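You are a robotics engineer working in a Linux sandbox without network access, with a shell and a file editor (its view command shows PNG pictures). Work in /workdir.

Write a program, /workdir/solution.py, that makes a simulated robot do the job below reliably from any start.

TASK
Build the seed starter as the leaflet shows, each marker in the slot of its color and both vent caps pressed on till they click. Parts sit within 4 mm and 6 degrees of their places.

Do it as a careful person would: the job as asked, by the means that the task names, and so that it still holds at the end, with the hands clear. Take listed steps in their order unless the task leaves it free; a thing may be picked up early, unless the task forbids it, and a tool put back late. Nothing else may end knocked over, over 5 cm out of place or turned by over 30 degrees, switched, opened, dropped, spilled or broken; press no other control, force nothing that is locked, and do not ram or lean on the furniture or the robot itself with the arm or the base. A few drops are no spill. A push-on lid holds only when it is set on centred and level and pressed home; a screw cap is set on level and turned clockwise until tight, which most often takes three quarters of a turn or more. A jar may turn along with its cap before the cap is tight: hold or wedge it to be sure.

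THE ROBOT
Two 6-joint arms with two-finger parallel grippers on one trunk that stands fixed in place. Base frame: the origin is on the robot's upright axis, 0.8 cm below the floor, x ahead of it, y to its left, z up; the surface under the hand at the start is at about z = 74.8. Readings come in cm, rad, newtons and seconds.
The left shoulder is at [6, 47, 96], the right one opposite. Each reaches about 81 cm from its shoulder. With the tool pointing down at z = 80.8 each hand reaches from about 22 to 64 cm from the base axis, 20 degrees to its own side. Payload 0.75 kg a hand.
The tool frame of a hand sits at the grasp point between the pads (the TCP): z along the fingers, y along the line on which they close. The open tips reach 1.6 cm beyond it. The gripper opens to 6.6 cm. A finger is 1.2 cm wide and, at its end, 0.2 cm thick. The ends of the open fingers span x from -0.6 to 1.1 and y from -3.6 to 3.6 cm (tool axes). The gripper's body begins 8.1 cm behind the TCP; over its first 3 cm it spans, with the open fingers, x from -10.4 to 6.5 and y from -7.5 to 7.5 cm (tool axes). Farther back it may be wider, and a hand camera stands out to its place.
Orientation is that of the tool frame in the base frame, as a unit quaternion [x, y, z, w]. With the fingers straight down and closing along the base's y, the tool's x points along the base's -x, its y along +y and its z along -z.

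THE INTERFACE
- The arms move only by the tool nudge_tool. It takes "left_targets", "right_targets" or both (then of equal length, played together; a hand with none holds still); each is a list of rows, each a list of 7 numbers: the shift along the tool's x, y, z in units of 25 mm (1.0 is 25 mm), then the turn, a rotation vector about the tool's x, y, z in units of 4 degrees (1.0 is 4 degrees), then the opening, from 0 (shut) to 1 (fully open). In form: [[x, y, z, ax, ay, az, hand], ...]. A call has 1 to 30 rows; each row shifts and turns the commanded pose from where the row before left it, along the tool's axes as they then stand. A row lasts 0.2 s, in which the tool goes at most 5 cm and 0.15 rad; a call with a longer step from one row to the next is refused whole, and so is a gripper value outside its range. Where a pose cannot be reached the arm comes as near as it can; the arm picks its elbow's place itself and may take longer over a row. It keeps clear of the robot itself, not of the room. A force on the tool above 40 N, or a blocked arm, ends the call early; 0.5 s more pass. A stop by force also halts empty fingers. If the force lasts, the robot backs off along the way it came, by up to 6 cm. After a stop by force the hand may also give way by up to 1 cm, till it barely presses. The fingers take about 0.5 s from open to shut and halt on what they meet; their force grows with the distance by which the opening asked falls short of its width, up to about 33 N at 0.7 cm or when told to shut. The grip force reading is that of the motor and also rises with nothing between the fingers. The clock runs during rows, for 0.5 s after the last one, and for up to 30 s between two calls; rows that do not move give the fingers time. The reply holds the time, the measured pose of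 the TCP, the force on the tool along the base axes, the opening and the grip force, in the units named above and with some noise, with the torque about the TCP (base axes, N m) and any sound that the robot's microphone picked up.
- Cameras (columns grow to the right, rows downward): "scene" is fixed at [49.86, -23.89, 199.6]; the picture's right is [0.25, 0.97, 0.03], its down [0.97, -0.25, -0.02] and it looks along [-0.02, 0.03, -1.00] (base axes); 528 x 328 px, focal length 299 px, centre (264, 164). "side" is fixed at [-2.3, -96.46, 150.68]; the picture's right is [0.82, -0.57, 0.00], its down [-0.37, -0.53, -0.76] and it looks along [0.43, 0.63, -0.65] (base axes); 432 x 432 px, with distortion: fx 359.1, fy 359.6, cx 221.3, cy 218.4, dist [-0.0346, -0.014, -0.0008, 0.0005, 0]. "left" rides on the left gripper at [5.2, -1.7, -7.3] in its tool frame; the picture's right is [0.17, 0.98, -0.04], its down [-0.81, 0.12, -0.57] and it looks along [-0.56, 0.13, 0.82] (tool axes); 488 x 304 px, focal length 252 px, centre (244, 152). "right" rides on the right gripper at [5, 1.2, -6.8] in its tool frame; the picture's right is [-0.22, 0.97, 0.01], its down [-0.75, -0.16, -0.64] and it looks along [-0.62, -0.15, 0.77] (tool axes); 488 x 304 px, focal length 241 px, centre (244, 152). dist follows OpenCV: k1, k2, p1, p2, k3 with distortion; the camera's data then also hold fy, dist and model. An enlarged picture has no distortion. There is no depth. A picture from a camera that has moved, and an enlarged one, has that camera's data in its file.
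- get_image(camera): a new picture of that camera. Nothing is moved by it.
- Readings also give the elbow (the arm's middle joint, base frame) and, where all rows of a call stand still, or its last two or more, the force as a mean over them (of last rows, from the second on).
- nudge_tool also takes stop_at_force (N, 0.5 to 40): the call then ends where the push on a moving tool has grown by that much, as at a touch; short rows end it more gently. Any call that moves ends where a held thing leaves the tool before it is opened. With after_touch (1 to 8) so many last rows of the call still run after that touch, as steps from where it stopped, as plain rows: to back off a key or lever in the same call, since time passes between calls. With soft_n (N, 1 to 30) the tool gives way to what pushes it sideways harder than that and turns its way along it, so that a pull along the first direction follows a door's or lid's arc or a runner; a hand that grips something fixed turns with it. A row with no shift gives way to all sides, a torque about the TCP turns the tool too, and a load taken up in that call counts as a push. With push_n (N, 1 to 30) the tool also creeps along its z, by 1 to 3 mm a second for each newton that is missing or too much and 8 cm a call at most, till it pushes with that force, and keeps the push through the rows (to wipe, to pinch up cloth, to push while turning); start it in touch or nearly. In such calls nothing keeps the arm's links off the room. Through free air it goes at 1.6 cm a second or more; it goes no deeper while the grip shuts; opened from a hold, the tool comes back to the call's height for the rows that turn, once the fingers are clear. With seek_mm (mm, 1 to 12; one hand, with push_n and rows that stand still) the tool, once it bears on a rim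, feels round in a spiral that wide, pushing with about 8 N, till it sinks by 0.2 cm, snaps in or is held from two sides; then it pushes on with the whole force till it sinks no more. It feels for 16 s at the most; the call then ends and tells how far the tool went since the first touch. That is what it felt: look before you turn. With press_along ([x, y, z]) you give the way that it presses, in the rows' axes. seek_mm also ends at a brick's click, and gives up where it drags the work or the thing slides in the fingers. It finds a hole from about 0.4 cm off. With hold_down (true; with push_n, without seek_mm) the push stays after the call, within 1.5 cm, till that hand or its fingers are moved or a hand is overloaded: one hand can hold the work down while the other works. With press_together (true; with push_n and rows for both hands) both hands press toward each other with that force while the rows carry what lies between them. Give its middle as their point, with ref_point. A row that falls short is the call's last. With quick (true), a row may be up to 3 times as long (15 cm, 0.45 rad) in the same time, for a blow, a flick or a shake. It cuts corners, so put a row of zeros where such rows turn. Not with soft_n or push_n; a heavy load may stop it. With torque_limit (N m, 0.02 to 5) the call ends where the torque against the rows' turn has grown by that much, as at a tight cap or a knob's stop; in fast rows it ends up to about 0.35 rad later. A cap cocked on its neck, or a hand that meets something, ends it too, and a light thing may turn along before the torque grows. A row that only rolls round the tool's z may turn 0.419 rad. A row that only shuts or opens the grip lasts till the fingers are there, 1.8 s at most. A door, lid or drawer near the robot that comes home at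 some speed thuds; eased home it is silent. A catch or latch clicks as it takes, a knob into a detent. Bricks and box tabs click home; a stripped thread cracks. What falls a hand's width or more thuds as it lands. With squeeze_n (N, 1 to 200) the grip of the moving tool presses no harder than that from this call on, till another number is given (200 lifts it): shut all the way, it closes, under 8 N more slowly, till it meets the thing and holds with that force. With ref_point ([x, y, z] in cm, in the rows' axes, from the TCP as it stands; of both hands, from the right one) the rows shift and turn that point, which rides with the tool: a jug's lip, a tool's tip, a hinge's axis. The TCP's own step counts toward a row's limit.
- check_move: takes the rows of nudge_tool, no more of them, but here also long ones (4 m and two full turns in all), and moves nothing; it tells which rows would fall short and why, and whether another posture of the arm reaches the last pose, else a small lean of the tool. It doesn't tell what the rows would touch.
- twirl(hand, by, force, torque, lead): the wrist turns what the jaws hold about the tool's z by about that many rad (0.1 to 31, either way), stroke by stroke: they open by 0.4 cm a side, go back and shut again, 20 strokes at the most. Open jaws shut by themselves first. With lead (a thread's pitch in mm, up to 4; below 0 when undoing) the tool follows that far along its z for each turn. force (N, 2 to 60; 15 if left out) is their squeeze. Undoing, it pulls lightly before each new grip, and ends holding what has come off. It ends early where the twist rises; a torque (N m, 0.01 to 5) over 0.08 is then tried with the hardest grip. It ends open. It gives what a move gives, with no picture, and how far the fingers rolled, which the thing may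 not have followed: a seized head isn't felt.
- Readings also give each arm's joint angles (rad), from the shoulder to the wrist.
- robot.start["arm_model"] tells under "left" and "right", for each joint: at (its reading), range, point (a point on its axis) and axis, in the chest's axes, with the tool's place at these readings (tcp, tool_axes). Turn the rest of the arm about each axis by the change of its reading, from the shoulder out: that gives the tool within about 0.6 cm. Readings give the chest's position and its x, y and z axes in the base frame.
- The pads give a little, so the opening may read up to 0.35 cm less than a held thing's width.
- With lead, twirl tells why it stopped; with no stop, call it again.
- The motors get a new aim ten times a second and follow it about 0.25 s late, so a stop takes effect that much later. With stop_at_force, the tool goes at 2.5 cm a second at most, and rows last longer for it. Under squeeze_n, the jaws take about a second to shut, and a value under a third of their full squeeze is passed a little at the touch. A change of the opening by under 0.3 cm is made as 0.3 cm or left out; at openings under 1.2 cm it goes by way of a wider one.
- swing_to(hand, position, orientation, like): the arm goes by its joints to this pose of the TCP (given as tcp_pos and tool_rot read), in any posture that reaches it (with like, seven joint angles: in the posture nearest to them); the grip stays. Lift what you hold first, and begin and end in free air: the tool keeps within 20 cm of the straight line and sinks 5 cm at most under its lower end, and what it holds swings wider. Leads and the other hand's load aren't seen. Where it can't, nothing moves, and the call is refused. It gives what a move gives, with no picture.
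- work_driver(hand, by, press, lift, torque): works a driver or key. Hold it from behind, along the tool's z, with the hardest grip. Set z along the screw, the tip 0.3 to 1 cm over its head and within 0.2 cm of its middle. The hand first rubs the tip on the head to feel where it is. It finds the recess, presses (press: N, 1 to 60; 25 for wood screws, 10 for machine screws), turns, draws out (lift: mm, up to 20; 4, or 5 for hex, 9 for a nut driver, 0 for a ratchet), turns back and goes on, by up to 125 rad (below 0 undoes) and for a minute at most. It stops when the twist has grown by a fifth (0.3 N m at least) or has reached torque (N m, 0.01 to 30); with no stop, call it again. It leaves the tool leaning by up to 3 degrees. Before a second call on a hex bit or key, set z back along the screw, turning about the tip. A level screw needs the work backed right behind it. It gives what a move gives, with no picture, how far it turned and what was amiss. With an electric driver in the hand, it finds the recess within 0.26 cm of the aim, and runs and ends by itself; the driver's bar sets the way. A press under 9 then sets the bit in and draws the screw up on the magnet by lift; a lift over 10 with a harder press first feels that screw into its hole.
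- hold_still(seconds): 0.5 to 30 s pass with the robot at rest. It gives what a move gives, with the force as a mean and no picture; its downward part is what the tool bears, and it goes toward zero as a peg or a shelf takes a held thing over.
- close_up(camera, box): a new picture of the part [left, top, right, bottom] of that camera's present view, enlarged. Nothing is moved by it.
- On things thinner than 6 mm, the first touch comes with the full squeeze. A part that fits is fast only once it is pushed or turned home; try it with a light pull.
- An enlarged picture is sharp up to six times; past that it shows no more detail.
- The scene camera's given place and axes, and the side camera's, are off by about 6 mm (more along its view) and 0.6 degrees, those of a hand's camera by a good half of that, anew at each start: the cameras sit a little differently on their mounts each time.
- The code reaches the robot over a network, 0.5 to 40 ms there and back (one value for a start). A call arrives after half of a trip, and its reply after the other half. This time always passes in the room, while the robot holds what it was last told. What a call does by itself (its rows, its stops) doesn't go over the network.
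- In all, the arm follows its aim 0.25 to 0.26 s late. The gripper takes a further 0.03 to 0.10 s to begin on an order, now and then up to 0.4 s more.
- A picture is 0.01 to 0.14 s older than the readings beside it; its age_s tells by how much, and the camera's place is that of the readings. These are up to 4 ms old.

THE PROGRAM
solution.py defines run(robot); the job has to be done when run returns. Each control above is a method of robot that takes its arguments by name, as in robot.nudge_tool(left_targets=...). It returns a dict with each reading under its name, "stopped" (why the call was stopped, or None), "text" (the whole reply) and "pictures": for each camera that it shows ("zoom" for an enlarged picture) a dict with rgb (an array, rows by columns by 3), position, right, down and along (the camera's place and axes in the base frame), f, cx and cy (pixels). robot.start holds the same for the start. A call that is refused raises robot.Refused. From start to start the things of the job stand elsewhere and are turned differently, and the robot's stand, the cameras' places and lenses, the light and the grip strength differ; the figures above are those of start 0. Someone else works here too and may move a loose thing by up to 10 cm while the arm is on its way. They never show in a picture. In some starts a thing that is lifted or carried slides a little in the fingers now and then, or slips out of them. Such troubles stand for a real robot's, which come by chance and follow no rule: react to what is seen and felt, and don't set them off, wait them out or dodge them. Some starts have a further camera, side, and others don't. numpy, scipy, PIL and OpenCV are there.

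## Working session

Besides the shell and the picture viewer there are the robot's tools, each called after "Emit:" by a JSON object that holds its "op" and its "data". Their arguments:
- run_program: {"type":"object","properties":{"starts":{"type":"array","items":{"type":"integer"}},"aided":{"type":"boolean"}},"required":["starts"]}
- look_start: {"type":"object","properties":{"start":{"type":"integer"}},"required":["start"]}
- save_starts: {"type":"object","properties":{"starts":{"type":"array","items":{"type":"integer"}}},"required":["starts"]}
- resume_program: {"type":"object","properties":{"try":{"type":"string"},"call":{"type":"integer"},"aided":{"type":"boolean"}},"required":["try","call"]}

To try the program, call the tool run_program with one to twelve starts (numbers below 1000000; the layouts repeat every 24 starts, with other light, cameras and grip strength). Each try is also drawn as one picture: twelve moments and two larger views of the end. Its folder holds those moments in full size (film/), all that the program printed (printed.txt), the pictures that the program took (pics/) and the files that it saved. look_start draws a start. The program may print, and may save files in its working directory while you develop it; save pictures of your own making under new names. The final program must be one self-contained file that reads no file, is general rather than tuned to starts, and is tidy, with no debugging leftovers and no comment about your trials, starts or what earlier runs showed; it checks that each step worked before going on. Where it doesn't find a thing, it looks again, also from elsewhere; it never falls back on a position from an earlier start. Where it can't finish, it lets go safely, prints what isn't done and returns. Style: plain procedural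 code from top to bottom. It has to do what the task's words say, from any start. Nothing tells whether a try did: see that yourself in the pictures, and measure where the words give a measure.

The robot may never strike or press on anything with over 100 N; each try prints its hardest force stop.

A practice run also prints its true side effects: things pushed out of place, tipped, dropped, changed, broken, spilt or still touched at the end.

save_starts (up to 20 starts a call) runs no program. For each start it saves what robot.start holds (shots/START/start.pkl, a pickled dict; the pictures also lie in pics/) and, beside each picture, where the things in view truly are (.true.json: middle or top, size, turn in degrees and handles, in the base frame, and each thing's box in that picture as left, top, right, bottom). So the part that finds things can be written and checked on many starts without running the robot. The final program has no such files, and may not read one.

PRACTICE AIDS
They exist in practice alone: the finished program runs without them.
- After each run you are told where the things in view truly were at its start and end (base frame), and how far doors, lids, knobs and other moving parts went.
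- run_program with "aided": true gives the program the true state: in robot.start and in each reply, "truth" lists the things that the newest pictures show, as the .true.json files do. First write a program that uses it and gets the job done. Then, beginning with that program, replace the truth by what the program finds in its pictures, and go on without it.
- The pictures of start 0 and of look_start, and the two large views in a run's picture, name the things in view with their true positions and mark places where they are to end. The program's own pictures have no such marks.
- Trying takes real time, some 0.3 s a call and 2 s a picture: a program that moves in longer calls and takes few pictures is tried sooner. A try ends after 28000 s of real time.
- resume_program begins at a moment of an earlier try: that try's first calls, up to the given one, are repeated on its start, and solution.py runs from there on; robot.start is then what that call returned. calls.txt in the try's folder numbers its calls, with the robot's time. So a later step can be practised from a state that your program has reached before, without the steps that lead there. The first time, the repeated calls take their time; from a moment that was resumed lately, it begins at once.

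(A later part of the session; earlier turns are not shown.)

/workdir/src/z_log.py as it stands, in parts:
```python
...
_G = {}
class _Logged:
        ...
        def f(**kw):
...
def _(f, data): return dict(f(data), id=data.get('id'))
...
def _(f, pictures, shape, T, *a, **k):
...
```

Emit:
{"op": "run_program", "data": {"starts": [79,85], "aided": true}}

```text
start 79: the program ran to its end; ended at 223 s after 115 calls; force stops 0; side effects: none; picture: runs/046_start79/film.png
truly, at the start (base frame, cm): water reservoir middle [52.9, 4.1, 74.8], turned -90.0 degrees; deck leg middle [39.4, -19.2, 76.0], turned 117.0 degrees; deck leg middle [36.0, 5.1, 76.0], turned -166.0 degrees; deck leg middle [55.8, -36.5, 76.0], turned 68.0 degrees; deck leg middle [55.9, -22.7, 76.0], turned -45.0 degrees; pot deck middle [63.4, 39.0, 74.6], turned 94.0 degrees; sown pot middle [38.4, 12.5, 76.5], turned 94.0 degrees; tomato marker middle [44.3, -27.3, 77.0], turned -98.0 degrees; sown pot middle [42.0, 44.2, 76.5], turned -40.0 degrees; squash marker middle [45.9, -14.7, 77.0], turned -98.0 degrees; sown pot middle [32.5, 46.8, 76.5], turned 127.0 degrees; basil marker middle [42.8, -35.7, 77.0], turned -98.0 degrees; sown pot middle [45.2, 22.0, 76.5], turned -147.0 degrees; carrot marker middle [45.4, -18.9, 77.0], turned -98.0 degrees; sown pot middle [68.9, 11.7, 76.5], turned 131.0 degrees; radish marker middle [43.4, -31.5, 77.0], turned -98.0 degrees
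truly, at the end (base frame, cm): water reservoir middle [52.9, 4.1, 74.8], turned -90.0 degrees; deck leg middle [39.4, -19.2, 76.0], turned 117.0 degrees; deck leg middle [36.0, 5.1, 76.0], turned -166.0 degrees; deck leg middle [55.8, -36.5, 76.0], turned 68.0 degrees; deck leg middle [55.9, -22.7, 76.0], turned -45.0 degrees; pot deck middle [63.4, 39.0, 74.6], turned 94.0 degrees; sown pot middle [38.4, 12.5, 76.5], turned 94.0 degrees; tomato marker middle [44.3, -27.3, 77.0], turned -98.0 degrees; sown pot middle [42.0, 44.2, 76.5], turned -40.0 degrees; squash marker middle [45.9, -14.7, 77.0], turned -98.0 degrees; sown pot middle [32.5, 46.8, 76.5], turned 127.0 degrees; basil marker middle [42.8, -35.7, 77.0], turned -98.0 degrees; sown pot middle [45.2, 22.0, 76.5], turned -147.0 degrees; carrot marker middle [45.4, -18.9, 77.0], turned -98.0 degrees; sown pot middle [68.9, 11.7, 76.5], turned 131.0 degrees; radish marker middle [43.4, -31.5, 77.0], turned -98.0 degrees
Not built in: 4 x leg, 1 x deck, 6 x pot, 6 x marker, 1 x dome, 2 x cap

start 85: the program ran to its end; ended at 225 s after 121 calls; force stops 0; side effects: none; picture: runs/046_start85/film.png
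truly, at the start (base frame, cm): water reservoir middle [41.1, -14.9, 74.7], turned -106.0 degrees; deck leg middle [23.4, -32.4, 75.7], turned 53.0 degrees; deck leg middle [23.6, -35.8, 75.7], turned -65.0 degrees; deck leg middle [54.9, -16.7, 75.7], turned -100.0 degrees; deck leg middle [56.6, -19.5, 75.7], turned -71.0 degrees; pot deck middle [64.0, 17.3, 74.5], turned 108.0 degrees; sown pot middle [43.3, 10.4, 76.2], turned -73.0 degrees; tomato marker middle [28.1, -40.6, 76.6], turned -97.0 degrees; sown pot middle [40.2, 30.2, 76.2], turned 10.0 degrees; squash marker middle [29.5, -28.8, 76.6], turned -97.0 degrees; sown pot middle [35.8, 17.2, 76.2], turned 19.0 degrees; basil marker middle [26.9, -48.4, 76.6], turned -97.0 degrees; sown pot middle [61.6, -12.8, 76.2], turned -80.0 degrees; carrot marker middle [29.1, -32.8, 76.6], turned -97.0 degrees; sown pot middle [32.3, 5.9, 76.2], turned -119.0 degrees; radish marker middle [27.3, -44.5, 76.6], turned -97.0 degrees
truly, at the end (base frame, cm): water reservoir middle [41.1, -14.9, 74.7], turned -106.0 degrees; deck leg middle [23.4, -32.4, 75.7], turned 53.0 degrees; deck leg middle [23.6, -35.8, 75.7], turned -65.0 degrees; deck leg middle [54.9, -16.7, 75.7], turned -100.0 degrees; deck leg middle [56.6, -19.5, 75.7], turned -71.0 degrees; pot deck middle [64.0, 17.3, 74.5], turned 108.0 degrees; sown pot middle [43.3, 10.4, 76.2], turned -73.0 degrees; tomato marker middle [28.1, -40.6, 76.6], turned -97.0 degrees; sown pot middle [40.2, 30.2, 76.2], turned 10.0 degrees; squash marker middle [29.5, -28.8, 76.6], turned -97.0 degrees; sown pot middle [35.8, 17.2, 76.2], turned 19.0 degrees; basil marker middle [26.9, -48.4, 76.6], turned -97.0 degrees; sown pot middle [61.6, -12.8, 76.2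], turned -80.0 degrees; carrot marker middle [29.1, -32.8, 76.6], turned -97.0 degrees; sown pot middle [32.3, 5.9, 76.2], turned -119.0 degrees; radish marker middle [27.3, -44.5, 76.6], turned -97.0 degrees
Not built in: 4 x leg, 1 x deck, 6 x pot, 6 x marker, 1 x dome, 2 x cap
```

```bash
cd /workdir && for s in 79 85; do grep 'AROUND\|HIDE [cdr]\|END' runs/046_start$s/trace.txt | cut -c1-200; done
```

```text
67 AROUND leg leg [36.1  4.8 73.4] 0.95
69 AROUND pot pot [36.8 21.9 73.4] 0.82 pot [38.4 12.3 73.5] 0.80
69 HIDE cap [34.63 -3.14 73.37] 0.62
69 HIDE cap [39.55 -7.88 73.37] 0.59
73 AROUND cap cap [34.6 -3.3 73.4] 0.55
73 HIDE deck [63.69 38.53 73.37] 0
83 AROUND deck deck [63.7 38.4 73.4] 0.00
83 HIDE dome [67.8 -25. 73.37] 0
108 AROUND dome
108 HIDE reservoir [53. 3.82 73.37] 0
113 AROUND reservoir reservoir [53.   3.7 73.4] 0.00
115 END real 264 cpu 59
76 AROUND leg leg [ 55.3 -16.5  73.4] 0.57
78 AROUND pot pot [40.3 30.3 73.4] 0.77 pot [32.6  6.1 73.4] 0.74 pot [43.6 10.5 73.4] 0.73 pot [36.  17.3 73.4] 0.66
78 HIDE cap [40.07 3.06 73.37] 0.67
78 HIDE cap [28.99 -8.22 73.37] 0.53
80 AROUND cap cap [40.2  3.  73.4] 0.70
80 HIDE deck [64.41 17.6 73.37] 0
86 AROUND deck deck [64.3 17.6 73.4] 0.00
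86 HIDE dome [47.04 -43.73 73.37] 0
105 AROUND dome dome [ 47.1 -43.7  73.4] 0.00
105 HIDE reservoir [41.51 -14.75 73.37] 0
119 AROUND reservoir reservoir [ 41.6 -14.5  73.4] 0.00
121 END real 262 cpu 53
```

```bash
cd /workdir && ./mk && tail -3 solution.py | cut -c1-80
```

```text
        st = dict(L.start); st['pictures'] = {c: dict(p) for c, p in st['picture
        _pickle.dump(dict(log=L.log, notes=L.notes, fits=L.fits, worlds=L.worlds
        open('trace.txt', 'w').write('\n'.join(L.lines) + '\n')
```

Emit:
{"op": "run_program", "data": {"starts": [100,101,102,103,104,105]}}

```text
start 100: the program ran to its end; ended at 592 s after 309 calls; force stops 0; side effects: ss deck is still touched; picture: runs/047_start100/film.png
truly, at the start (base frame, cm): water reservoir middle [57.5, 1.1, 76.4], turned 16.0 degrees; deck leg middle [51.9, -28.4, 77.5], turned -155.0 degrees; deck leg middle [38.4, -20.6, 77.5], turned -106.0 degrees; deck leg middle [36.9, 5.2, 77.5], turned -89.0 degrees; deck leg middle [55.6, -32.1, 77.5], turned -20.0 degrees; pot deck middle [56.6, 48.1, 76.2], turned -179.0 degrees; sown pot middle [27.8, 49.6, 78.0], turned 53.0 degrees; tomato marker middle [43.9, -23.2, 78.5], turned -73.0 degrees; sown pot middle [32.5, 15.5, 78.0], turned 167.0 degrees; squash marker middle [40.3, -11.2, 78.5], turned -73.0 degrees; sown pot middle [40.1, 34.4, 78.0], turned -162.0 degrees; basil marker middle [42.7, -19.2, 78.5], turned -73.0 degrees; sown pot middle [31.7, 34.1, 78.0], turned -58.0 degrees; carrot marker middle [41.5, -15.2, 78.5], turned -73.0 degrees; sown pot middle [52.3, 19.9, 78.0], turned -97.0 degrees; radish marker middle [46.3, -31.2, 78.5], turned -73.0 degrees
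truly, at the end (base frame, cm): water reservoir middle [47.0, 3.7, 76.4], turned 55.0 degrees; deck leg middle [50.3, 14.6, 77.9], turned -159.0 degrees; deck leg middle [43.8, -7.1, 77.9], turned -116.0 degrees; deck leg middle [56.2, 10.5, 77.9], turned -62.0 degrees; deck leg middle [37.9, -3.0, 77.9], turned 9.0 degrees; pot deck middle [47.2, 3.7, 80.6], turned 55.0 degrees; sown pot middle [27.8, 49.6, 78.0], turned 53.0 degrees; tomato marker middle [43.9, -23.2, 78.5], turned -73.0 degrees; sown pot middle [32.5, 15.5, 78.0], turned 167.0 degrees; squash marker middle [40.3, -11.2, 78.5], turned -73.0 degrees; sown pot middle [40.1, 34.4, 78.0], turned -162.0 degrees; basil marker middle [42.7, -19.2, 78.5], turned -73.0 degrees; sown pot middle [31.7, 34.1, 78.0], turned -58.0 degrees; carrot marker middle [41.5, -15.2, 78.5], turned -73.0 degrees; sown pot middle [55.0, 24.7, 78.0], turned -98.0 degrees; radish marker middle [46.3, -31.2, 78.5], turned -73.0 degrees
 target)) or not holding(arm):
                                                           ~~~~~~~~~^^^^^^^^^^^^^^^^^^^^^^^^^^^^^^^^
  File "solution.py", line 2049, in is_seated
    inspect_load(world, arm, look(world, arm), sunk=True)
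    ~~~~~~~~~~~~^^^^^^^^^^^^^^^^^^^^^^^^^^^^^^^^^^^^^^^^^
  File "solution.py", line 2273, in <lambda>
    globals()[name] = lambda *a, **k: g(f, *a, **k)
                                      ~^^^^^^^^^^^^
TypeError: _() got an unexpected keyword argument 'sunk'

start 101: the program ran to its end; ended at 454 s after 268 calls; force stops 0; side effects: ss deck is still touched; picture: runs/047_start101/film.png
truly, at the start (base frame, cm): water reservoir middle [55.4, 5.5, 75.7], turned 171.0 degrees; deck leg middle [36.2, -2.2, 76.8], turned -118.0 degrees; deck leg middle [46.0, -32.6, 76.8], turned -29.0 degrees; deck leg middle [59.1, -7.7, 76.8], turned 10.0 degrees; deck leg middle [43.8, -39.0, 76.8], turned 162.0 degrees; pot deck middle [53.0, 37.2, 75.6], turned -63.0 degrees; sown pot middle [29.2, 19.3, 77.2], turned -125.0 degrees; tomato marker middle [47.7, -22.2, 77.7], turned -75.0 degrees; sown pot middle [34.3, 9.7, 77.2], turned 69.0 degrees; squash marker middle [44.6, -10.8, 77.7], turned -75.0 degrees; sown pot middle [25.5, 31.9, 77.2], turned 93.0 degrees; basil marker middle [49.5, -29.8, 77.7], turned -75.0 degrees; sown pot middle [39.9, 22.9, 77.2], turned -38.0 degrees; carrot marker middle [45.6, -14.6, 77.7], turned -75.0 degrees; sown pot middle [36.9, 34.3, 77.2], turned -94.0 degrees; radish marker middle [48.5, -26.0, 77.7], turned -75.0 degrees
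truly, at the end (base frame, cm): water reservoir middle [40.9, 1.7, 75.7], turned -155.0 degrees; deck leg middle [48.7, 9.0, 77.1], turned -109.0 degrees; deck leg middle [30.4, 0.5, 77.1], turned -5.0 degrees; deck leg middle [51.6, 2.9, 77.1], turned 18.0 degrees; deck leg middle [33.2, -5.6, 77.1], turned -164.0 degrees; pot deck middle [41.0, 1.8, 79.7], turned 25.0 degrees; sown pot middle [29.2, 19.3, 77.2], turned -125.0 degrees; tomato marker middle [47.7, -22.2, 77.7], turned -75.0 degrees; sown pot middle [32.4, 27.2, 77.2], turned 69.0 degrees; squash marker middle [44.6, -10.8, 77.7], turned -75.0 degrees; sown pot middle [25.5, 31.9, 77.2], turned 93.0 degrees; basil marker middle [49.5, -29.8, 77.7], turned -75.0 degrees; sown pot middle [39.9, 22.9, 77.2], turned -38.0 degrees; carrot marker middle [45.6, -14.6, 77.7], turned -75.0 degrees; sown pot middle [36.9, 34.3, 77.2], turned -94.0 degrees; radish marker middle [48.5, -26.0, 77.7], turned -75.0 degrees
 target)) or not holding(arm):
                                                           ~~~~~~~~~^^^^^^^^^^^^^^^^^^^^^^^^^^^^^^^^
  File "solution.py", line 2049, in is_seated
    inspect_load(world, arm, look(world, arm), sunk=True)
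    ~~~~~~~~~~~~^^^^^^^^^^^^^^^^^^^^^^^^^^^^^^^^^^^^^^^^^
  File "solution.py", line 2273, in <lambda>
    globals()[name] = lambda *a, **k: g(f, *a, **k)
                                      ~^^^^^^^^^^^^
TypeError: _() got an unexpected keyword argument 'sunk'

start 102: the program ran to its end; ended at 401 s after 248 calls; force stops 0; side effects: ss deck is still touched; picture: runs/047_start102/film.png
truly, at the start (base frame, cm): water reservoir middle [47.6, 4.3, 75.7], turned -110.0 degrees; deck leg middle [38.1, -28.8, 76.8], turned -152.0 degrees; deck leg middle [59.9, -4.2, 76.8], turned 46.0 degrees; deck leg middle [26.1, -26.5, 76.8], turned 68.0 degrees; deck leg middle [25.2, -17.4, 76.8], turned 34.0 degrees; pot deck middle [71.3, 37.4, 75.5], turned 178.0 degrees; sown pot middle [37.4, 20.5, 77.3], turned 75.0 degrees; tomato marker middle [31.0, -28.6, 77.9], turned -108.0 degrees; sown pot middle [54.2, 24.6, 77.3], turned -5.0 degrees; squash marker middle [35.0, -16.1, 77.9], turned -108.0 degrees; sown pot middle [47.1, 36.3, 77.3], turned -115.0 degrees; basil marker middle [28.0, -36.8, 77.9], turned -108.0 degrees; sown pot middle [46.1, 26.4, 77.3], turned -90.0 degrees; carrot marker middle [33.6, -20.3, 77.9], turned -108.0 degrees; sown pot middle [49.8, 51.5, 77.3], turned 66.0 degrees; radish marker middle [29.3, -32.7, 77.9], turned -108.0 degrees
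truly, at the end (base frame, cm): water reservoir middle [42.5, 2.0, 75.7], turned -118.0 degrees; deck leg middle [40.6, -9.7, 77.2], turned -89.0 degrees; deck leg middle [44.4, 13.7, 77.2], turned 76.0 degrees; deck leg middle [33.9, -6.2, 77.2], turned 113.0 degrees; deck leg middle [51.0, 10.2, 77.2], turned 35.0 degrees; pot deck middle [42.5, 2.0, 80.0], turned 62.0 degrees; sown pot middle [37.4, 20.5, 77.3], turned 75.0 degrees; tomato marker middle [31.0, -28.6, 77.9], turned -108.0 degrees; sown pot middle [54.2, 24.6, 77.3], turned -5.0 degrees; squash marker middle [35.0, -16.1, 77.9], turned -108.0 degrees; sown pot middle [47.1, 36.3, 77.3], turned -115.0 degrees; basil marker middle [28.0, -36.8, 77.9], turned -108.0 degrees; sown pot middle [46.1, 26.4, 77.3], turned -90.0 degrees; carrot marker middle [33.6, -20.3, 77.9], turned -108.0 degrees; sown pot middle [49.8, 51.5, 77.3], turned 66.0 degrees; radish marker middle [29.3, -32.7, 77.9], turned -108.0 degrees
 target)) or not holding(arm):
                                                           ~~~~~~~~~^^^^^^^^^^^^^^^^^^^^^^^^^^^^^^^^
  File "solution.py", line 2049, in is_seated
    inspect_load(world, arm, look(world, arm), sunk=True)
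    ~~~~~~~~~~~~^^^^^^^^^^^^^^^^^^^^^^^^^^^^^^^^^^^^^^^^^
  File "solution.py", line 2273, in <lambda>
    globals()[name] = lambda *a, **k: g(f, *a, **k)
                                      ~^^^^^^^^^^^^
TypeError: _() got an unexpected keyword argument 'sunk'

start 103: the program ran to its end; ended at 755 s after 387 calls; force stops 0; side effects: ss deck is still touched; picture: runs/047_start103/film.png
truly, at the start (base frame, cm): water reservoir middle [52.9, 4.1, 74.8], turned -90.0 degrees; deck leg middle [39.4, -19.2, 76.0], turned 117.0 degrees; deck leg middle [36.0, 5.1, 76.0], turned -166.0 degrees; deck leg middle [55.8, -36.5, 76.0], turned 68.0 degrees; deck leg middle [55.9, -22.7, 76.0], turned -45.0 degrees; pot deck middle [63.4, 39.0, 74.6], turned 94.0 degrees; sown pot middle [38.4, 12.5, 76.5], turned 94.0 degrees; tomato marker middle [44.3, -27.3, 77.0], turned -98.0 degrees; sown pot middle [42.0, 44.2, 76.5], turned -40.0 degrees; squash marker middle [45.9, -14.7, 77.0], turned -98.0 degrees; sown pot middle [32.5, 46.8, 76.5], turned 127.0 degrees; basil marker middle [42.8, -35.7, 77.0], turned -98.0 degrees; sown pot middle [45.2, 22.0, 76.5], turned -147.0 degrees; carrot marker middle [45.4, -18.9, 77.0], turned -98.0 degrees; sown pot middle [68.9, 11.7, 76.5], turned 131.0 degrees; radish marker middle [43.4, -31.5, 77.0], turned -98.0 degrees
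truly, at the end (base frame, cm): water reservoir middle [38.9, 2.2, 74.8], turned -88.0 degrees; deck leg middle [35.7, -8.9, 76.4], turned 120.0 degrees; deck leg middle [43.0, -8.6, 76.4], turned -132.0 degrees; deck leg middle [42.1, 13.2, 76.4], turned 101.0 degrees; deck leg middle [34.9, 12.9, 76.4], turned 15.0 degrees; pot deck middle [38.9, 2.2, 79.1], turned 93.0 degrees; sown pot middle [40.3, 29.9, 76.5], turned 94.0 degrees; tomato marker middle [44.3, -27.3, 77.0], turned -98.0 degrees; sown pot middle [42.0, 44.2, 76.5], turned -40.0 degrees; squash marker middle [45.9, -14.7, 77.0], turned -98.0 degrees; sown pot middle [32.5, 46.8, 76.5], turned 127.0 degrees; basil marker middle [42.8, -35.7, 77.0], turned -98.0 degrees; sown pot middle [45.2, 22.0, 76.5], turned -147.0 degrees; carrot marker middle [45.4, -18.9, 77.0], turned -98.0 degrees; sown pot middle [68.9, 11.7, 76.5], turned 131.0 degrees; radish marker middle [43.4, -31.5, 77.0], turned -98.0 degrees
 target)) or not holding(arm):
                                                           ~~~~~~~~~^^^^^^^^^^^^^^^^^^^^^^^^^^^^^^^^
  File "solution.py", line 2049, in is_seated
    inspect_load(world, arm, look(world, arm), sunk=True)
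    ~~~~~~~~~~~~^^^^^^^^^^^^^^^^^^^^^^^^^^^^^^^^^^^^^^^^^
  File "solution.py", line 2273, in <lambda>
    globals()[name] = lambda *a, **k: g(f, *a, **k)
                                      ~^^^^^^^^^^^^
TypeError: _() got an unexpected keyword argument 'sunk'

start 104: the program ran to its end; ended at 454 s after 232 calls; force stops 0; side effects: ss deck is still touched; picture: runs/047_start104/film.png
truly, at the start (base frame, cm): water reservoir middle [48.0, 0.6, 75.2], turned 70.0 degrees; deck leg middle [66.0, -8.4, 76.2], turned 91.0 degrees; deck leg middle [63.1, -4.2, 76.2], turned -112.0 degrees; deck leg middle [45.3, -23.3, 76.2], turned 169.0 degrees; deck leg middle [27.1, -15.5, 76.2], turned 146.0 degrees; pot deck middle [67.1, 28.9, 75.0], turned 174.0 degrees; sown pot middle [31.7, 18.9, 76.7], turned -94.0 degrees; tomato marker middle [28.8, -34.2, 77.2], turned -103.0 degrees; sown pot middle [49.8, 26.7, 76.7], turned 62.0 degrees; squash marker middle [32.0, -22.7, 77.2], turned -106.0 degrees; sown pot middle [34.4, 8.6, 76.7], turned 105.0 degrees; basil marker middle [26.6, -41.9, 77.2], turned -106.0 degrees; sown pot middle [36.1, 31.0, 76.7], turned 0.0 degrees; carrot marker middle [31.0, -26.6, 77.2], turned -106.0 degrees; sown pot middle [39.8, 20.6, 76.7], turned -75.0 degrees; radish marker middle [27.7, -38.1, 77.2], turned -106.0 degrees
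truly, at the end (base frame, cm): water reservoir middle [38.4, -0.6, 75.2], turned 69.0 degrees; deck leg middle [39.0, 10.1, 76.6], turned 100.0 degrees; deck leg middle [45.3, 7.6, 76.6], turned -119.0 degrees; deck leg middle [37.9, -11.4, 76.6], turned 168.0 degrees; deck leg middle [31.5, -8.9, 76.6], turned 128.0 degrees; pot deck middle [38.4, -0.8, 79.2], turned 69.0 degrees; sown pot middle [31.7, 18.9, 76.7], turned -94.0 degrees; tomato marker middle [28.8, -34.2, 77.2], turned -103.0 degrees; sown pot middle [49.8, 26.7, 76.7], turned 62.0 degrees; squash marker middle [32.0, -22.7, 77.2], turned -106.0 degrees; sown pot middle [52.4, -19.8, 76.7], turned 106.0 degrees; basil marker middle [26.6, -41.9, 77.2], turned -106.0 degrees; sown pot middle [36.1, 31.0, 76.7], turned 0.0 degrees; carrot marker middle [31.0, -26.6, 77.2], turned -106.0 degrees; sown pot middle [39.8, 20.6, 76.7], turned -75.0 degrees; radish marker middle [27.7, -38.1, 77.2], turned -106.0 degrees
 target)) or not holding(arm):
                                                           ~~~~~~~~~^^^^^^^^^^^^^^^^^^^^^^^^^^^^^^^^
  File "solution.py", line 2049, in is_seated
    inspect_load(world, arm, look(world, arm), sunk=True)
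    ~~~~~~~~~~~~^^^^^^^^^^^^^^^^^^^^^^^^^^^^^^^^^^^^^^^^^
  File "solution.py", line 2273, in <lambda>
    globals()[name] = lambda *a, **k: g(f, *a, **k)
                                      ~^^^^^^^^^^^^
TypeError: _() got an unexpected keyword argument 'sunk'

start 105: the program ran to its end; ended at 477 s after 283 calls; force stops 0; side effects: ss deck is still touched; picture: runs/047_start105/film.png
truly, at the start (base frame, cm): water reservoir middle [47.6, 3.0, 76.3], turned -86.0 degrees; deck leg middle [56.2, -13.7, 77.4], turned 132.0 degrees; deck leg middle [37.0, -15.0, 77.4], turned 42.0 degrees; deck leg middle [35.8, -41.0, 77.4], turned -75.0 degrees; deck leg middle [65.5, -13.5, 77.4], turned -98.0 degrees; pot deck middle [50.6, 46.3, 76.1], turned 88.0 degrees; sown pot middle [29.9, 34.6, 77.9], turned -52.0 degrees; tomato marker middle [43.7, -32.3, 78.4], turned -89.0 degrees; sown pot middle [64.4, 23.1, 77.9], turned 136.0 degrees; squash marker middle [43.6, -19.5, 78.4], turned -89.0 degrees; sown pot middle [31.8, 18.8, 77.9], turned 7.0 degrees; basil marker middle [43.5, -40.8, 78.4], turned -89.0 degrees; sown pot middle [43.8, 24.6, 77.9], turned 79.0 degrees; carrot marker middle [43.6, -23.7, 78.4], turned -89.0 degrees; sown pot middle [66.1, 2.4, 77.9], turned 167.0 degrees; radish marker middle [43.5, -36.6, 78.4], turned -89.0 degrees
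truly, at the end (base frame, cm): water reservoir middle [40.5, -0.9, 76.3], turned -97.0 degrees; deck leg middle [38.3, 10.5, 77.8], turned 157.0 degrees; deck leg middle [35.5, -11.3, 77.8], turned 35.0 degrees; deck leg middle [42.7, -12.2, 77.8], turned 7.0 degrees; deck leg middle [45.5, 9.6, 77.8], turned -62.0 degrees; pot deck middle [40.5, -0.8, 80.5], turned -97.0 degrees; sown pot middle [29.9, 34.6, 77.9], turned -52.0 degrees; tomato marker middle [43.7, -32.3, 78.4], turned -89.0 degrees; sown pot middle [64.4, 23.1, 77.9], turned 136.0 degrees; squash marker middle [43.6, -19.5, 78.4], turned -89.0 degrees; sown pot middle [31.8, 18.8, 77.9], turned 7.0 degrees; basil marker middle [43.5, -40.8, 78.4], turned -89.0 degrees; sown pot middle [43.8, 24.6, 77.9], turned 79.0 degrees; carrot marker middle [43.6, -23.7, 78.4], turned -89.0 degrees; sown pot middle [66.1, 2.4, 77.9], turned 167.0 degrees; radish marker middle [43.5, -36.6, 78.4], turned -89.0 degrees
 target)) or not holding(arm):
                                                           ~~~~~~~~~^^^^^^^^^^^^^^^^^^^^^^^^^^^^^^^^
  File "solution.py", line 2049, in is_seated
    inspect_load(world, arm, look(world, arm), sunk=True)
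    ~~~~~~~~~~~~^^^^^^^^^^^^^^^^^^^^^^^^^^^^^^^^^^^^^^^^^
  File "solution.py", line 2273, in <lambda>
    globals()[name] = lambda *a, **k: g(f, *a, **k)
                                      ~^^^^^^^^^^^^
TypeError: _() got an unexpected keyword argument 'sunk'
```

```bash
cd /workdir && ./ed <<'E'
ed('z', '''def _(f, world, arm, *a):
    h = arm['hold']; n = len(_G['L'].fits); r = f(world, arm, *a);''', '''def _(f, world, arm, *a, **kw):
    h = arm['hold']; n = len(_G['L'].fits); r = f(world, arm, *a, **kw);''', "print(_tb.format_exc()[-500:])", "print(_tb.format_exc()[-120:])")
E
./mk; ./s 047 | cut -c1-170; grep 'PICK leg\|pecks\|felt\|HOMED\|FAIL' runs/047_start103/trace.txt | cut -c1-110 | head -50
```

```text
100: | | | potL> potL> legL> capL> capR> resL> | legR> legR.ff legR.f legL.f legL. | decL.[=!@r]TypeError: _() got an unexpected keyword argument 'sunk'
 937s target)) or not holding(arm):
                                                           ~~~~~~~~~^
101: | | | potL> legL> capR> resL> | legR. legR.f legR. legL. | decL.[=!@r]TypeError: _() got an unexpected keyword argument 'sunk'
 678s target)) or not holding(arm):
                                                           ~~~~~~~~~^
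102: | | | capL> resL> | legR. legR.f legR. legL.f | decL.[=!@r]TypeError: _() got an unexpected keyword argument 'sunk'
 619s target)) or not holding(arm):
                                                           ~~~~~~~~~^
103: | | | potL>s legR> capR> capR> resR> | legR.f.f.f.f.f.f legR.f.ff legR.f legR.ff | resR> | decLs.[=!@r]TypeError: _() got an unexpected keyword argument 'sunk'
 1213s target)) or not holding(arm):
                                                           ~~~~~~~~~^
104: | | | potR> resR> | legR. legR.f legR.ff legR.ff | decL.[=!@r]TypeError: _() got an unexpected keyword argument 'sunk'
 727s target)) or not holding(arm):
                                                           ~~~~~~~~~^
105: | | | capR> resR> | legR.f.f legR. legR.f legR.f | decL.[=!@r]TypeError: _() got an unexpected keyword argument 'sunk'
 764s target)) or not holding(arm):
                                                           ~~~~~~~~~^
89 PICK leg right [36. 5.] lean 0.25 w 1.42 to None
157 PICK leg right [56. -37.] lean 0.75 w 1.42 to 2
175    pecks 4 bite [0.09 0.21 0.19] [-8. -12. 6.]
177    felt [0.18 0.41 1.69 0.05 -0.04 0.01] [-2. -3. 1.]
189    pecks 4 bite [0.15 0.19 0.12] [-6. -12. 6.]
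191    felt [0.36 0.43 1.63 0.05 -0.04 0.01] [-2. -3. 1.]
205    pecks 6 bite [0.23 0.2 0.18] [-7. -9. 8.]
207    felt [0.36 0.3 1.68 0.04 -0.04 0.01] [-3. -2. 2.]
217    pecks 2 bite [0.22 0.08 0.14] [-6. -7. 5.]
219    felt [0.54 0.37 1.64 0.03 -0.04 -0.01] [-2. -2. 2.]
230    pecks 3 bite [0.21 0.06 0.13] [-7. -7. 7.]
232    felt [0.64 0.3 1.66 0.03 -0.04 -0.01] [-0. 0. 1.]
245    pecks 5 bite [0.16 0.11 0.07] [-8. -11. 9.]
246    felt [-0.3 -0.06 0.02 0.04 -0.04 0.01] [-1. -2. 9.]
250 PICK leg right [56. -23.] lean 0.50 w 1.42 to 3
267    pecks 3 bite [0.37 0.05 0.18] [-3. -6. 4.]
269    felt [0.41 0.1 1.7 0. -0.05 0.01] [2. 3. 1.]
282    pecks 5 bite [0.16 -0.04 0.22] [-2. -6. 5.]
283    felt [0.26 0.08 0.66 0. -0.04 0.] [-0. -2. 8.]
285    felt [0.6 0.13 0.09 0.01 -0.05 -0.02] [-5. -8. 1.]
289 PICK leg right [39. -19.] lean 0.13 w 1.42 to 1
305    pecks 2 bite [0.04 -0.03 0.] [-7. -9. 8.]
306    felt [0.07 0.03 0.04 0.03 -0.02 0.] [-2. -3. 9.]
310 PICK leg right [40. -15.] lean 0.25 w 1.42 to 0
327    pecks 3 bite [0.1 -0.02 0.06] [-7. -8. 9.]
328    felt [-0.04 0.03 0.46 0.02 -0.03 -0.] [-2. -3. 9.]
330    felt [0.32 0.08 0.1 0.03 -0.05 -0.02] [-1. -2. 0.]
385    pecks 3 bite [-0.07 -0.03 -0.4] [-5. 7. -1.]
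    r = f(*a); _say(' ' + _n, 'ok' if r else 'FAILED'); return r
```

```bash
cd /workdir && ./mk && grep -n "kw):" src/z_log.py && ls runs | tail -2
```

```text
10:        def f(**kw):
51:def _(f, world, arm, *a, **kw):
047_start104
047_start105
```

Emit:
{"op": "run_program", "data": {"starts": [106,107,108,109,110,111]}}

```text
start 106: the program ran to its end; ended at 1358 s after 811 calls; force stops 0; side effects: none; picture: runs/048_start106/film.png
truly, at the start (base frame, cm): water reservoir middle [53.7, -4.3, 75.9], turned 5.0 degrees; deck leg middle [28.1, -4.4, 77.0], turned 173.0 degrees; deck leg middle [46.1, -35.0, 77.0], turned -37.0 degrees; deck leg middle [58.5, -19.6, 77.0], turned -146.0 degrees; deck leg middle [43.4, -42.3, 77.0], turned -15.0 degrees; pot deck middle [58.5, 38.0, 75.7], turned -114.0 degrees; sown pot middle [41.1, 45.4, 77.5], turned -17.0 degrees; tomato marker middle [35.0, -34.9, 78.0], turned -89.0 degrees; sown pot middle [35.8, 20.8, 77.5], turned 112.0 degrees; squash marker middle [34.8, -22.7, 78.0], turned -89.0 degrees; sown pot middle [50.7, 10.8, 77.5], turned 56.0 degrees; basil marker middle [34.9, -43.0, 78.0], turned -89.0 degrees; sown pot middle [35.7, 33.2, 77.5], turned 33.0 degrees; carrot marker middle [34.9, -26.7, 78.0], turned -89.0 degrees; sown pot middle [35.4, 10.6, 77.5], turned -76.0 degrees; radish marker middle [34.8, -38.9, 78.0], turned -89.0 degrees
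truly, at the end (base frame, cm): water reservoir middle [39.2, -3.5, 75.9], turned 12.0 degrees; deck leg middle [48.6, 2.2, 77.4], turned -122.0 degrees; deck leg middle [29.7, -9.1, 77.4], turned -36.0 degrees; deck leg middle [50.1, -4.6, 77.4], turned -139.0 degrees; deck leg middle [28.1, -2.3, 77.4], turned -31.0 degrees; pot deck middle [39.2, -3.3, 80.0], turned -168.0 degrees; sown pot middle [32.0, -1.5, 77.9], turned 39.0 degrees; tomato marker middle [47.2, -8.9, 81.9], turned -168.0 degrees; sown pot middle [44.8, 1.6, 77.9], turned 111.0 degrees; squash marker middle [40.6, -10.0, 81.9], turned -167.0 degrees; sown pot middle [39.9, -6.9, 77.9], turned 57.0 degrees; basil marker middle [34.3, -11.8, 81.9], turned -168.0 degrees; sown pot middle [38.3, 0.1, 77.9], turned -15.0 degrees; carrot marker middle [44.2, 4.7, 81.9], turned -168.0 degrees; sown pot middle [46.3, -5.4, 77.9], turned -79.0 degrees; radish marker middle [37.7, 3.4, 81.9], turned -168.0 degrees
The seed starter is built.

start 107: the program ran to its end; ended at 1436 s after 977 calls; force stops 0; side effects: none; picture: runs/048_start107/film.png
truly, at the start (base frame, cm): water reservoir middle [44.3, -4.0, 75.5], turned 3.0 degrees; deck leg middle [48.6, -23.9, 76.5], turned 99.0 degrees; deck leg middle [64.3, 2.8, 76.5], turned 52.0 degrees; deck leg middle [46.3, -30.0, 76.5], turned 64.0 degrees; deck leg middle [46.8, -37.7, 76.5], turned -124.0 degrees; pot deck middle [53.4, 34.8, 75.3], turned 112.0 degrees; sown pot middle [29.5, 16.3, 77.0], turned -175.0 degrees; tomato marker middle [37.9, -23.7, 77.5], turned -82.0 degrees; sown pot middle [39.0, 17.4, 77.0], turned -45.0 degrees; squash marker middle [37.3, -19.7, 77.5], turned -82.0 degrees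; sown pot middle [39.4, 35.5, 77.0], turned 154.0 degrees; basil marker middle [39.9, -39.5, 77.5], turned -82.0 degrees; sown pot middle [28.9, 29.8, 77.0], turned 49.0 degrees; carrot marker middle [39.3, -35.5, 77.5], turned 98.0 degrees; sown pot middle [41.2, 29.2, 77.0], turned -70.0 degrees; radish marker middle [39.0, -31.6, 77.5], turned 98.0 degrees
truly, at the end (base frame, cm): water reservoir middle [39.7, -5.6, 75.5], turned 13.0 degrees; deck leg middle [50.5, -6.7, 76.9], turned 75.0 degrees; deck leg middle [49.0, -0.1, 76.9], turned 57.0 degrees; deck leg middle [30.5, -11.3, 77.0], turned 75.0 degrees; deck leg middle [29.0, -4.6, 76.9], turned -104.0 degrees; pot deck middle [39.9, -5.8, 79.7], turned 13.0 degrees; sown pot middle [47.2, -7.4, 77.5], turned 166.0 degrees; tomato marker middle [34.4, 4.6, 74.5], turned 117.0 degrees; sown pot middle [34.7, -10.9, 77.7], turned -31.0 degrees; squash marker middle [32.6, 4.6, 74.2], turned -68.0 degrees; sown pot middle [39.3, -2.4, 77.4], turned 112.0 degrees; basil marker middle [42.0, 2.3, 79.2], turned 124.0 degrees; sown pot middle [33.0, -3.9, 77.4], turned 40.0 degrees; carrot marker middle [35.1, -13.6, 81.8], turned 13.0 degrees; sown pot middle [45.4, -0.9, 77.4], turned -50.0 degrees; radish marker middle [41.4, -12.2, 81.8], turned 13.0 degrees
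Not built in: 2 x marker, 1 x dome, 2 x cap

start 108: the program ran to its end; ended at 1013 s after 675 calls; force stops 0; side effects: none; picture: runs/048_start108/film.png
truly, at the start (base frame, cm): water reservoir middle [43.6, 2.5, 75.3], turned 78.0 degrees; deck leg middle [57.3, 0.3, 76.4], turned 120.0 degrees; deck leg middle [22.7, -40.8, 76.4], turned 55.0 degrees; deck leg middle [26.4, -6.7, 76.4], turned 32.0 degrees; deck leg middle [35.2, -15.2, 76.4], turned 79.0 degrees; pot deck middle [69.5, 40.8, 75.2], turned -92.0 degrees; sown pot middle [49.2, 31.6, 76.9], turned -20.0 degrees; tomato marker middle [27.0, -25.6, 77.4], turned -101.0 degrees; sown pot middle [51.0, 43.1, 76.9], turned 33.0 degrees; squash marker middle [29.3, -13.6, 77.4], turned -101.0 degrees; sown pot middle [52.3, 18.8, 76.9], turned 134.0 degrees; basil marker middle [25.2, -33.6, 77.4], turned -101.0 degrees; sown pot middle [36.4, 27.0, 76.9], turned -125.0 degrees; carrot marker middle [28.6, -17.6, 77.4], turned -101.0 degrees; sown pot middle [45.6, 21.4, 76.9], turned 49.0 degrees; radish marker middle [26.0, -29.6, 77.4], turned -101.0 degrees
truly, at the end (base frame, cm): water reservoir middle [40.6, 1.0, 75.3], turned 45.0 degrees; deck leg middle [50.5, 5.9, 76.8], turned 124.0 degrees; deck leg middle [30.7, -3.9, 76.8], turned -35.0 degrees; deck leg middle [45.6, 10.9, 76.8], turned 35.0 degrees; deck leg middle [35.7, -8.8, 76.8], turned 80.0 degrees; pot deck middle [40.7, 1.0, 79.4], turned -135.0 degrees; sown pot middle [47.7, 3.1, 77.3], turned -66.0 degrees; tomato marker middle [50.1, 0.8, 81.3], turned -135.0 degrees; sown pot middle [43.2, -1.5, 77.3], turned -1.0 degrees; squash marker middle [45.7, -4.2, 81.3], turned -135.0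 degrees; sown pot middle [38.4, -6.2, 77.3], turned 72.0 degrees; basil marker middle [40.7, -8.5, 81.3], turned 45.0 degrees; sown pot middle [33.4, -1.3, 77.3], turned -90.0 degrees; carrot marker middle [40.6, 10.4, 81.3], turned -135.0 degrees; sown pot middle [38.2, 3.6, 77.3], turned 54.0 degrees; radish marker middle [35.9, 5.7, 81.3], turned -135.0 degrees
The seed starter is built.

start 109: the program ran to its end; ended at 1064 s after 723 calls; force stops 0; side effects: none; picture: runs/048_start109/film.png
truly, at the start (base frame, cm): water reservoir middle [41.1, -14.9, 74.7], turned -106.0 degrees; deck leg middle [23.4, -32.4, 75.7], turned 53.0 degrees; deck leg middle [23.6, -35.8, 75.7], turned -65.0 degrees; deck leg middle [54.9, -16.7, 75.7], turned -100.0 degrees; deck leg middle [56.6, -19.5, 75.7], turned -71.0 degrees; pot deck middle [64.0, 17.3, 74.5], turned 108.0 degrees; sown pot middle [43.3, 10.4, 76.2], turned -73.0 degrees; tomato marker middle [28.1, -40.6, 76.6], turned -97.0 degrees; sown pot middle [40.2, 30.2, 76.2], turned 10.0 degrees; squash marker middle [29.5, -28.8, 76.6], turned -97.0 degrees; sown pot middle [35.8, 17.2, 76.2], turned 19.0 degrees; basil marker middle [26.9, -48.4, 76.6], turned -97.0 degrees; sown pot middle [61.6, -12.8, 76.2], turned -80.0 degrees; carrot marker middle [29.1, -32.8, 76.6], turned -97.0 degrees; sown pot middle [32.3, 5.9, 76.2], turned -119.0 degrees; radish marker middle [27.3, -44.5, 76.6], turned -97.0 degrees
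truly, at the end (base frame, cm): water reservoir middle [34.6, -12.1, 74.7], turned -102.0 degrees; deck leg middle [29.2, -21.3, 76.1], turned -4.0 degrees; deck leg middle [35.8, -22.7, 76.1], turned -124.0 degrees; deck leg middle [40.0, -2.9, 76.1], turned -2.0 degrees; deck leg middle [33.4, -1.5, 76.1], turned -22.0 degrees; pot deck middle [34.7, -12.0, 78.6], turned 78.0 degrees; sown pot middle [31.3, -11.4, 76.5], turned -75.0 degrees; tomato marker middle [27.0, -17.0, 80.5], turned -102.0 degrees; sown pot middle [30.0, -17.6, 76.5], turned -63.0 degrees; squash marker middle [27.9, -10.6, 80.5], turned -102.0 degrees; sown pot middle [32.6, -5.1, 76.5], turned 22.0 degrees; basil marker middle [29.6, -4.5, 80.5], turned 78.0 degrees; sown pot middle [38.1, -12.8, 76.5], turned -107.0 degrees; carrot marker middle [40.2, -19.7, 80.5], turned -102.0 degrees; sown pot middle [36.8, -19.0, 76.5], turned -161.0 degrees; radish marker middle [41.5, -13.5, 80.5], turned -102.0 degrees
The seed starter is built.

start 110: the program ran to its end; ended at 1303 s after 850 calls; force stops 0; side effects: none; picture: runs/048_start110/film.png
truly, at the start (base frame, cm): water reservoir middle [45.9, -15.8, 75.7], turned -108.0 degrees; deck leg middle [28.1, -35.1, 76.8], turned -130.0 degrees; deck leg middle [45.5, -35.9, 76.8], turned -46.0 degrees; deck leg middle [55.5, -36.8, 76.8], turned 128.0 degrees; deck leg middle [31.6, -12.5, 76.8], turned 128.0 degrees; pot deck middle [61.3, 12.9, 75.5], turned -104.0 degrees; sown pot middle [42.7, 8.3, 77.3], turned 96.0 degrees; tomato marker middle [34.1, -43.4, 77.8], turned -114.0 degrees; sown pot middle [40.0, 22.2, 77.3], turned -98.0 degrees; squash marker middle [39.4, -31.7, 77.8],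 turned -114.0 degrees; sown pot middle [40.8, 33.0, 77.3], turned -75.0 degrees; basil marker middle [30.6, -51.3, 77.8], turned -114.0 degrees; sown pot middle [60.4, 34.0, 77.3], turned 77.0 degrees; carrot marker middle [37.6, -35.6, 77.8], turned -114.0 degrees; sown pot middle [41.9, 15.7, 77.3], turned -113.0 degrees; radish marker middle [32.4, -47.3, 77.8], turned -114.0 degrees
truly, at the end (base frame, cm): water reservoir middle [40.0, -8.9, 75.7], turned -113.0 degrees; deck leg middle [39.1, -20.5, 77.2], turned -100.0 degrees; deck leg middle [40.9, 2.7, 77.2], turned 21.0 degrees; deck leg middle [47.7, -0.1, 77.2], turned 166.0 degrees; deck leg middle [32.3, -17.6, 77.2], turned 129.0 degrees; pot deck middle [40.1, -8.8, 80.0], turned -113.0 degrees; sown pot middle [41.0, -16.7, 77.7], turned -14.0 degrees; tomato marker middle [49.4, -5.2, 82.0], turned -113.0 degrees; sown pot middle [39.4, -1.0, 77.7], turned -121.0 degrees; squash marker middle [47.1, -11.7, 82.0], turned -113.0 degrees; sown pot middle [43.5, -10.3, 77.7], turned -121.0 degrees; basil marker middle [44.0, -18.0, 82.0], turned -113.0 degrees; sown pot middle [34.1, -13.9, 77.7], turned 22.0 degrees; carrot marker middle [36.1, 0.4, 82.0], turned -113.0 degrees; sown pot middle [36.8, -7.6, 77.7], turned -122.0 degrees; radish marker middle [33.6, -6.0, 82.0], turned -113.0 degrees
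The seed starter is built.

start 111: the program ran to its end; ended at 1181 s after 786 calls; force stops 0; side effects: none; picture: runs/048_start111/film.png
truly, at the start (base frame, cm): water reservoir middle [49.4, -3.5, 76.2], turned -86.0 degrees; deck leg middle [41.2, -50.4, 77.2], turned 116.0 degrees; deck leg middle [33.9, -1.3, 77.2], turned -165.0 degrees; deck leg middle [36.9, -45.9, 77.2], turned 166.0 degrees; deck leg middle [50.6, -49.2, 77.2], turned 153.0 degrees; pot deck middle [57.0, 35.2, 76.0], turned 83.0 degrees; sown pot middle [32.8, 10.4, 77.6], turned -106.0 degrees; tomato marker middle [38.1, -26.1, 78.1], turned 98.0 degrees; sown pot middle [28.0, 29.8, 77.6], turned -162.0 degrees; squash marker middle [38.9, -29.9, 78.1], turned -82.0 degrees; sown pot middle [43.6, 31.4, 77.6], turned 22.0 degrees; basil marker middle [39.7, -37.7, 78.1], turned -82.0 degrees; sown pot middle [52.6, 17.6, 77.6], turned 76.0 degrees; carrot marker middle [37.4, -18.3, 78.1], turned -82.0 degrees; sown pot middle [42.6, 23.3, 77.6], turned -104.0 degrees; radish marker middle [39.2, -33.9, 78.1], turned -82.0 degrees
truly, at the end (base frame, cm): water reservoir middle [42.6, -2.6, 76.2], turned -108.0 degrees; deck leg middle [42.7, -13.3, 77.5], turned 29.0 degrees; deck leg middle [48.9, 6.0, 77.5], turned 152.0 degrees; deck leg middle [42.4, 8.0, 77.5], turned -63.0 degrees; deck leg middle [36.3, -11.2, 77.5], turned -132.0 degrees; pot deck middle [42.6, -2.5, 80.1], turned 72.0 degrees; sown pot middle [43.9, -9.6, 78.0], turned -152.0 degrees; tomato marker middle [34.4, -6.6, 81.9], turned 72.0 degrees; sown pot middle [39.3, -1.4, 78.0], turned -135.0 degrees; squash marker middle [36.3, -0.6, 81.9], turned -108.0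 degrees; sown pot middle [45.8, -3.6, 78.0], turned 31.0 degrees; basil marker middle [37.9, 5.6, 81.9], turned -108.0 degrees; sown pot middle [37.4, -7.5, 78.0], turned 61.0 degrees; carrot marker middle [46.8, -10.6, 81.9], turned -108.0 degrees; sown pot middle [47.8, 2.4, 78.0], turned -135.0 degrees; radish marker middle [48.8, -4.5, 81.9], turned -108.0 degrees
The seed starter is built.
```

```bash
cd /workdir && ./s 048; grep -n 'PICK' runs/048_start107/trace.txt | tail -22 | cut -c1-90
```

```text
106: | | | legL> capR> capR> resR> | legL.ff.f legR. legR.f legR.f | decL. | potR. potL. potL. potL. potL. potL.f | oraR. pinR.. bluR. limR. redRs. yelRs. | domRs..f | capR..pp(snap)p capR..ppp(snap)p 2168s The seed starter is built.
107: | | | capR> resL> | legLs.ff legR.f legR. legR.f | decLs. | potR. potL. potL. potL. potL. potL. | limR. yelR. oraR. redR. pinRs. bluR. | domR[nohome@611]sss[nohome@648]s[nohome@670][nohome@695]ss[nohome@732]s.fs.ff.f.f[place!@800] |24 redL>[PICK!@839] | | | | | | | | 2873s Not built in: 2 x marker, 1 x dome, 2 x cap
108: | | | resR> | legR.f legR.f legR.f legL. | decL. | potL. potL. potL. potL. potL. potL. | oraRsss. redR.. pinRs. limR. bluR. yelR. | domRs. | capL.f.pp(snap)p capL..p(snap)p 1777s The seed starter is built.
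109: | | | capR> resR> | legR. legR.f legR.ff legR.ff | decL. | potL. potL. potL. potL. potR. potR. | pinR. limRs.. redR. bluR. oraR. yelRs. | domR. | capL..pp(snap)p capR..pp(snap)p 1745s The seed starter is built.
110: | | | legR> capR> resR> | resR> | resR> | resR> | legR.f legR. legR.ff legR.ff | decL. | potL.f potL. potL. potL. potL. potR[SLIP@446][place!@446][set_down!@447] | | potL> potR. | redR.. limR. pinR. bluR. yelR. oraR. | domRs.fs. | capR..p(snap)p capR..pp(snap)p 2072s The seed starter is built.
111: | | | legL> capL> resR> | legR.f.f legR. legR.f legL. | decL. | potR. potL. potL. potL. potL. potL.s | bluR. pinR. limRs. yelRs.... redR. oraRs. | domRs. | capR.f.p(snap)p capL..pp(snap)p 1891s The seed starter is built.
41:84 PICK cap right [62. -14.] lean 0.50 w 2.95 to None
49:99 PICK reservoir left [44. -4.] lean 0.25 w 0.57 to None
56:124 PICK leg left [64. 3.] lean 0.75 w 1.33 to 0
73:146 PICK leg right [47. -37.] lean 0.13 w 1.33 to 2
88:169 PICK leg right [46. -30.] lean 0.25 w 1.33 to 3
102:190 PICK leg right [48. -24.] lean 0.25 w 1.33 to 1
119:228 PICK deck left [53. 35.] lean 0.25 w 4.75 to 0
134:265 PICK pot right [29. 16.] lean 0.50 w 4.66 to 5
150:287 PICK pot left [26. 42.] lean 0.38 w 4.66 to 4
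166:310 PICK pot left [39. 18.] lean 0.25 w 4.66 to 3
182:332 PICK pot left [41. 29.] lean 0.25 w 4.66 to 2
198:354 PICK pot left [28. 30.] lean 0.00 w 4.66 to 0
214:376 PICK pot left [39. 36.] lean 0.13 w 4.66 to 1
231:411 PICK lime right [40. -39.] lean 0.50 w 0.29 to 2
252:436 PICK yellow right [37. -20.] lean 0.25 w 0.29 to 1
273:465 PICK orange right [39. -35.] lean 0.13 w 0.29 to 3
294:490 PICK red right [38. -23.] lean 0.13 w 0.29 to 0
315:516 PICK pink right [39. -31.] lean 0.13 w 0.29 to 4
339:547 PICK blue right [38. -27.] lean 0.13 w 0.29 to 5
362:589 PICK dome right [63. -33.] lean 0.13 w 1.43 to 0
456:825 PICK red left [32. 2.] lean 1.50 w 2.85 to None
459:839  PICK FAILED width 1.20
```

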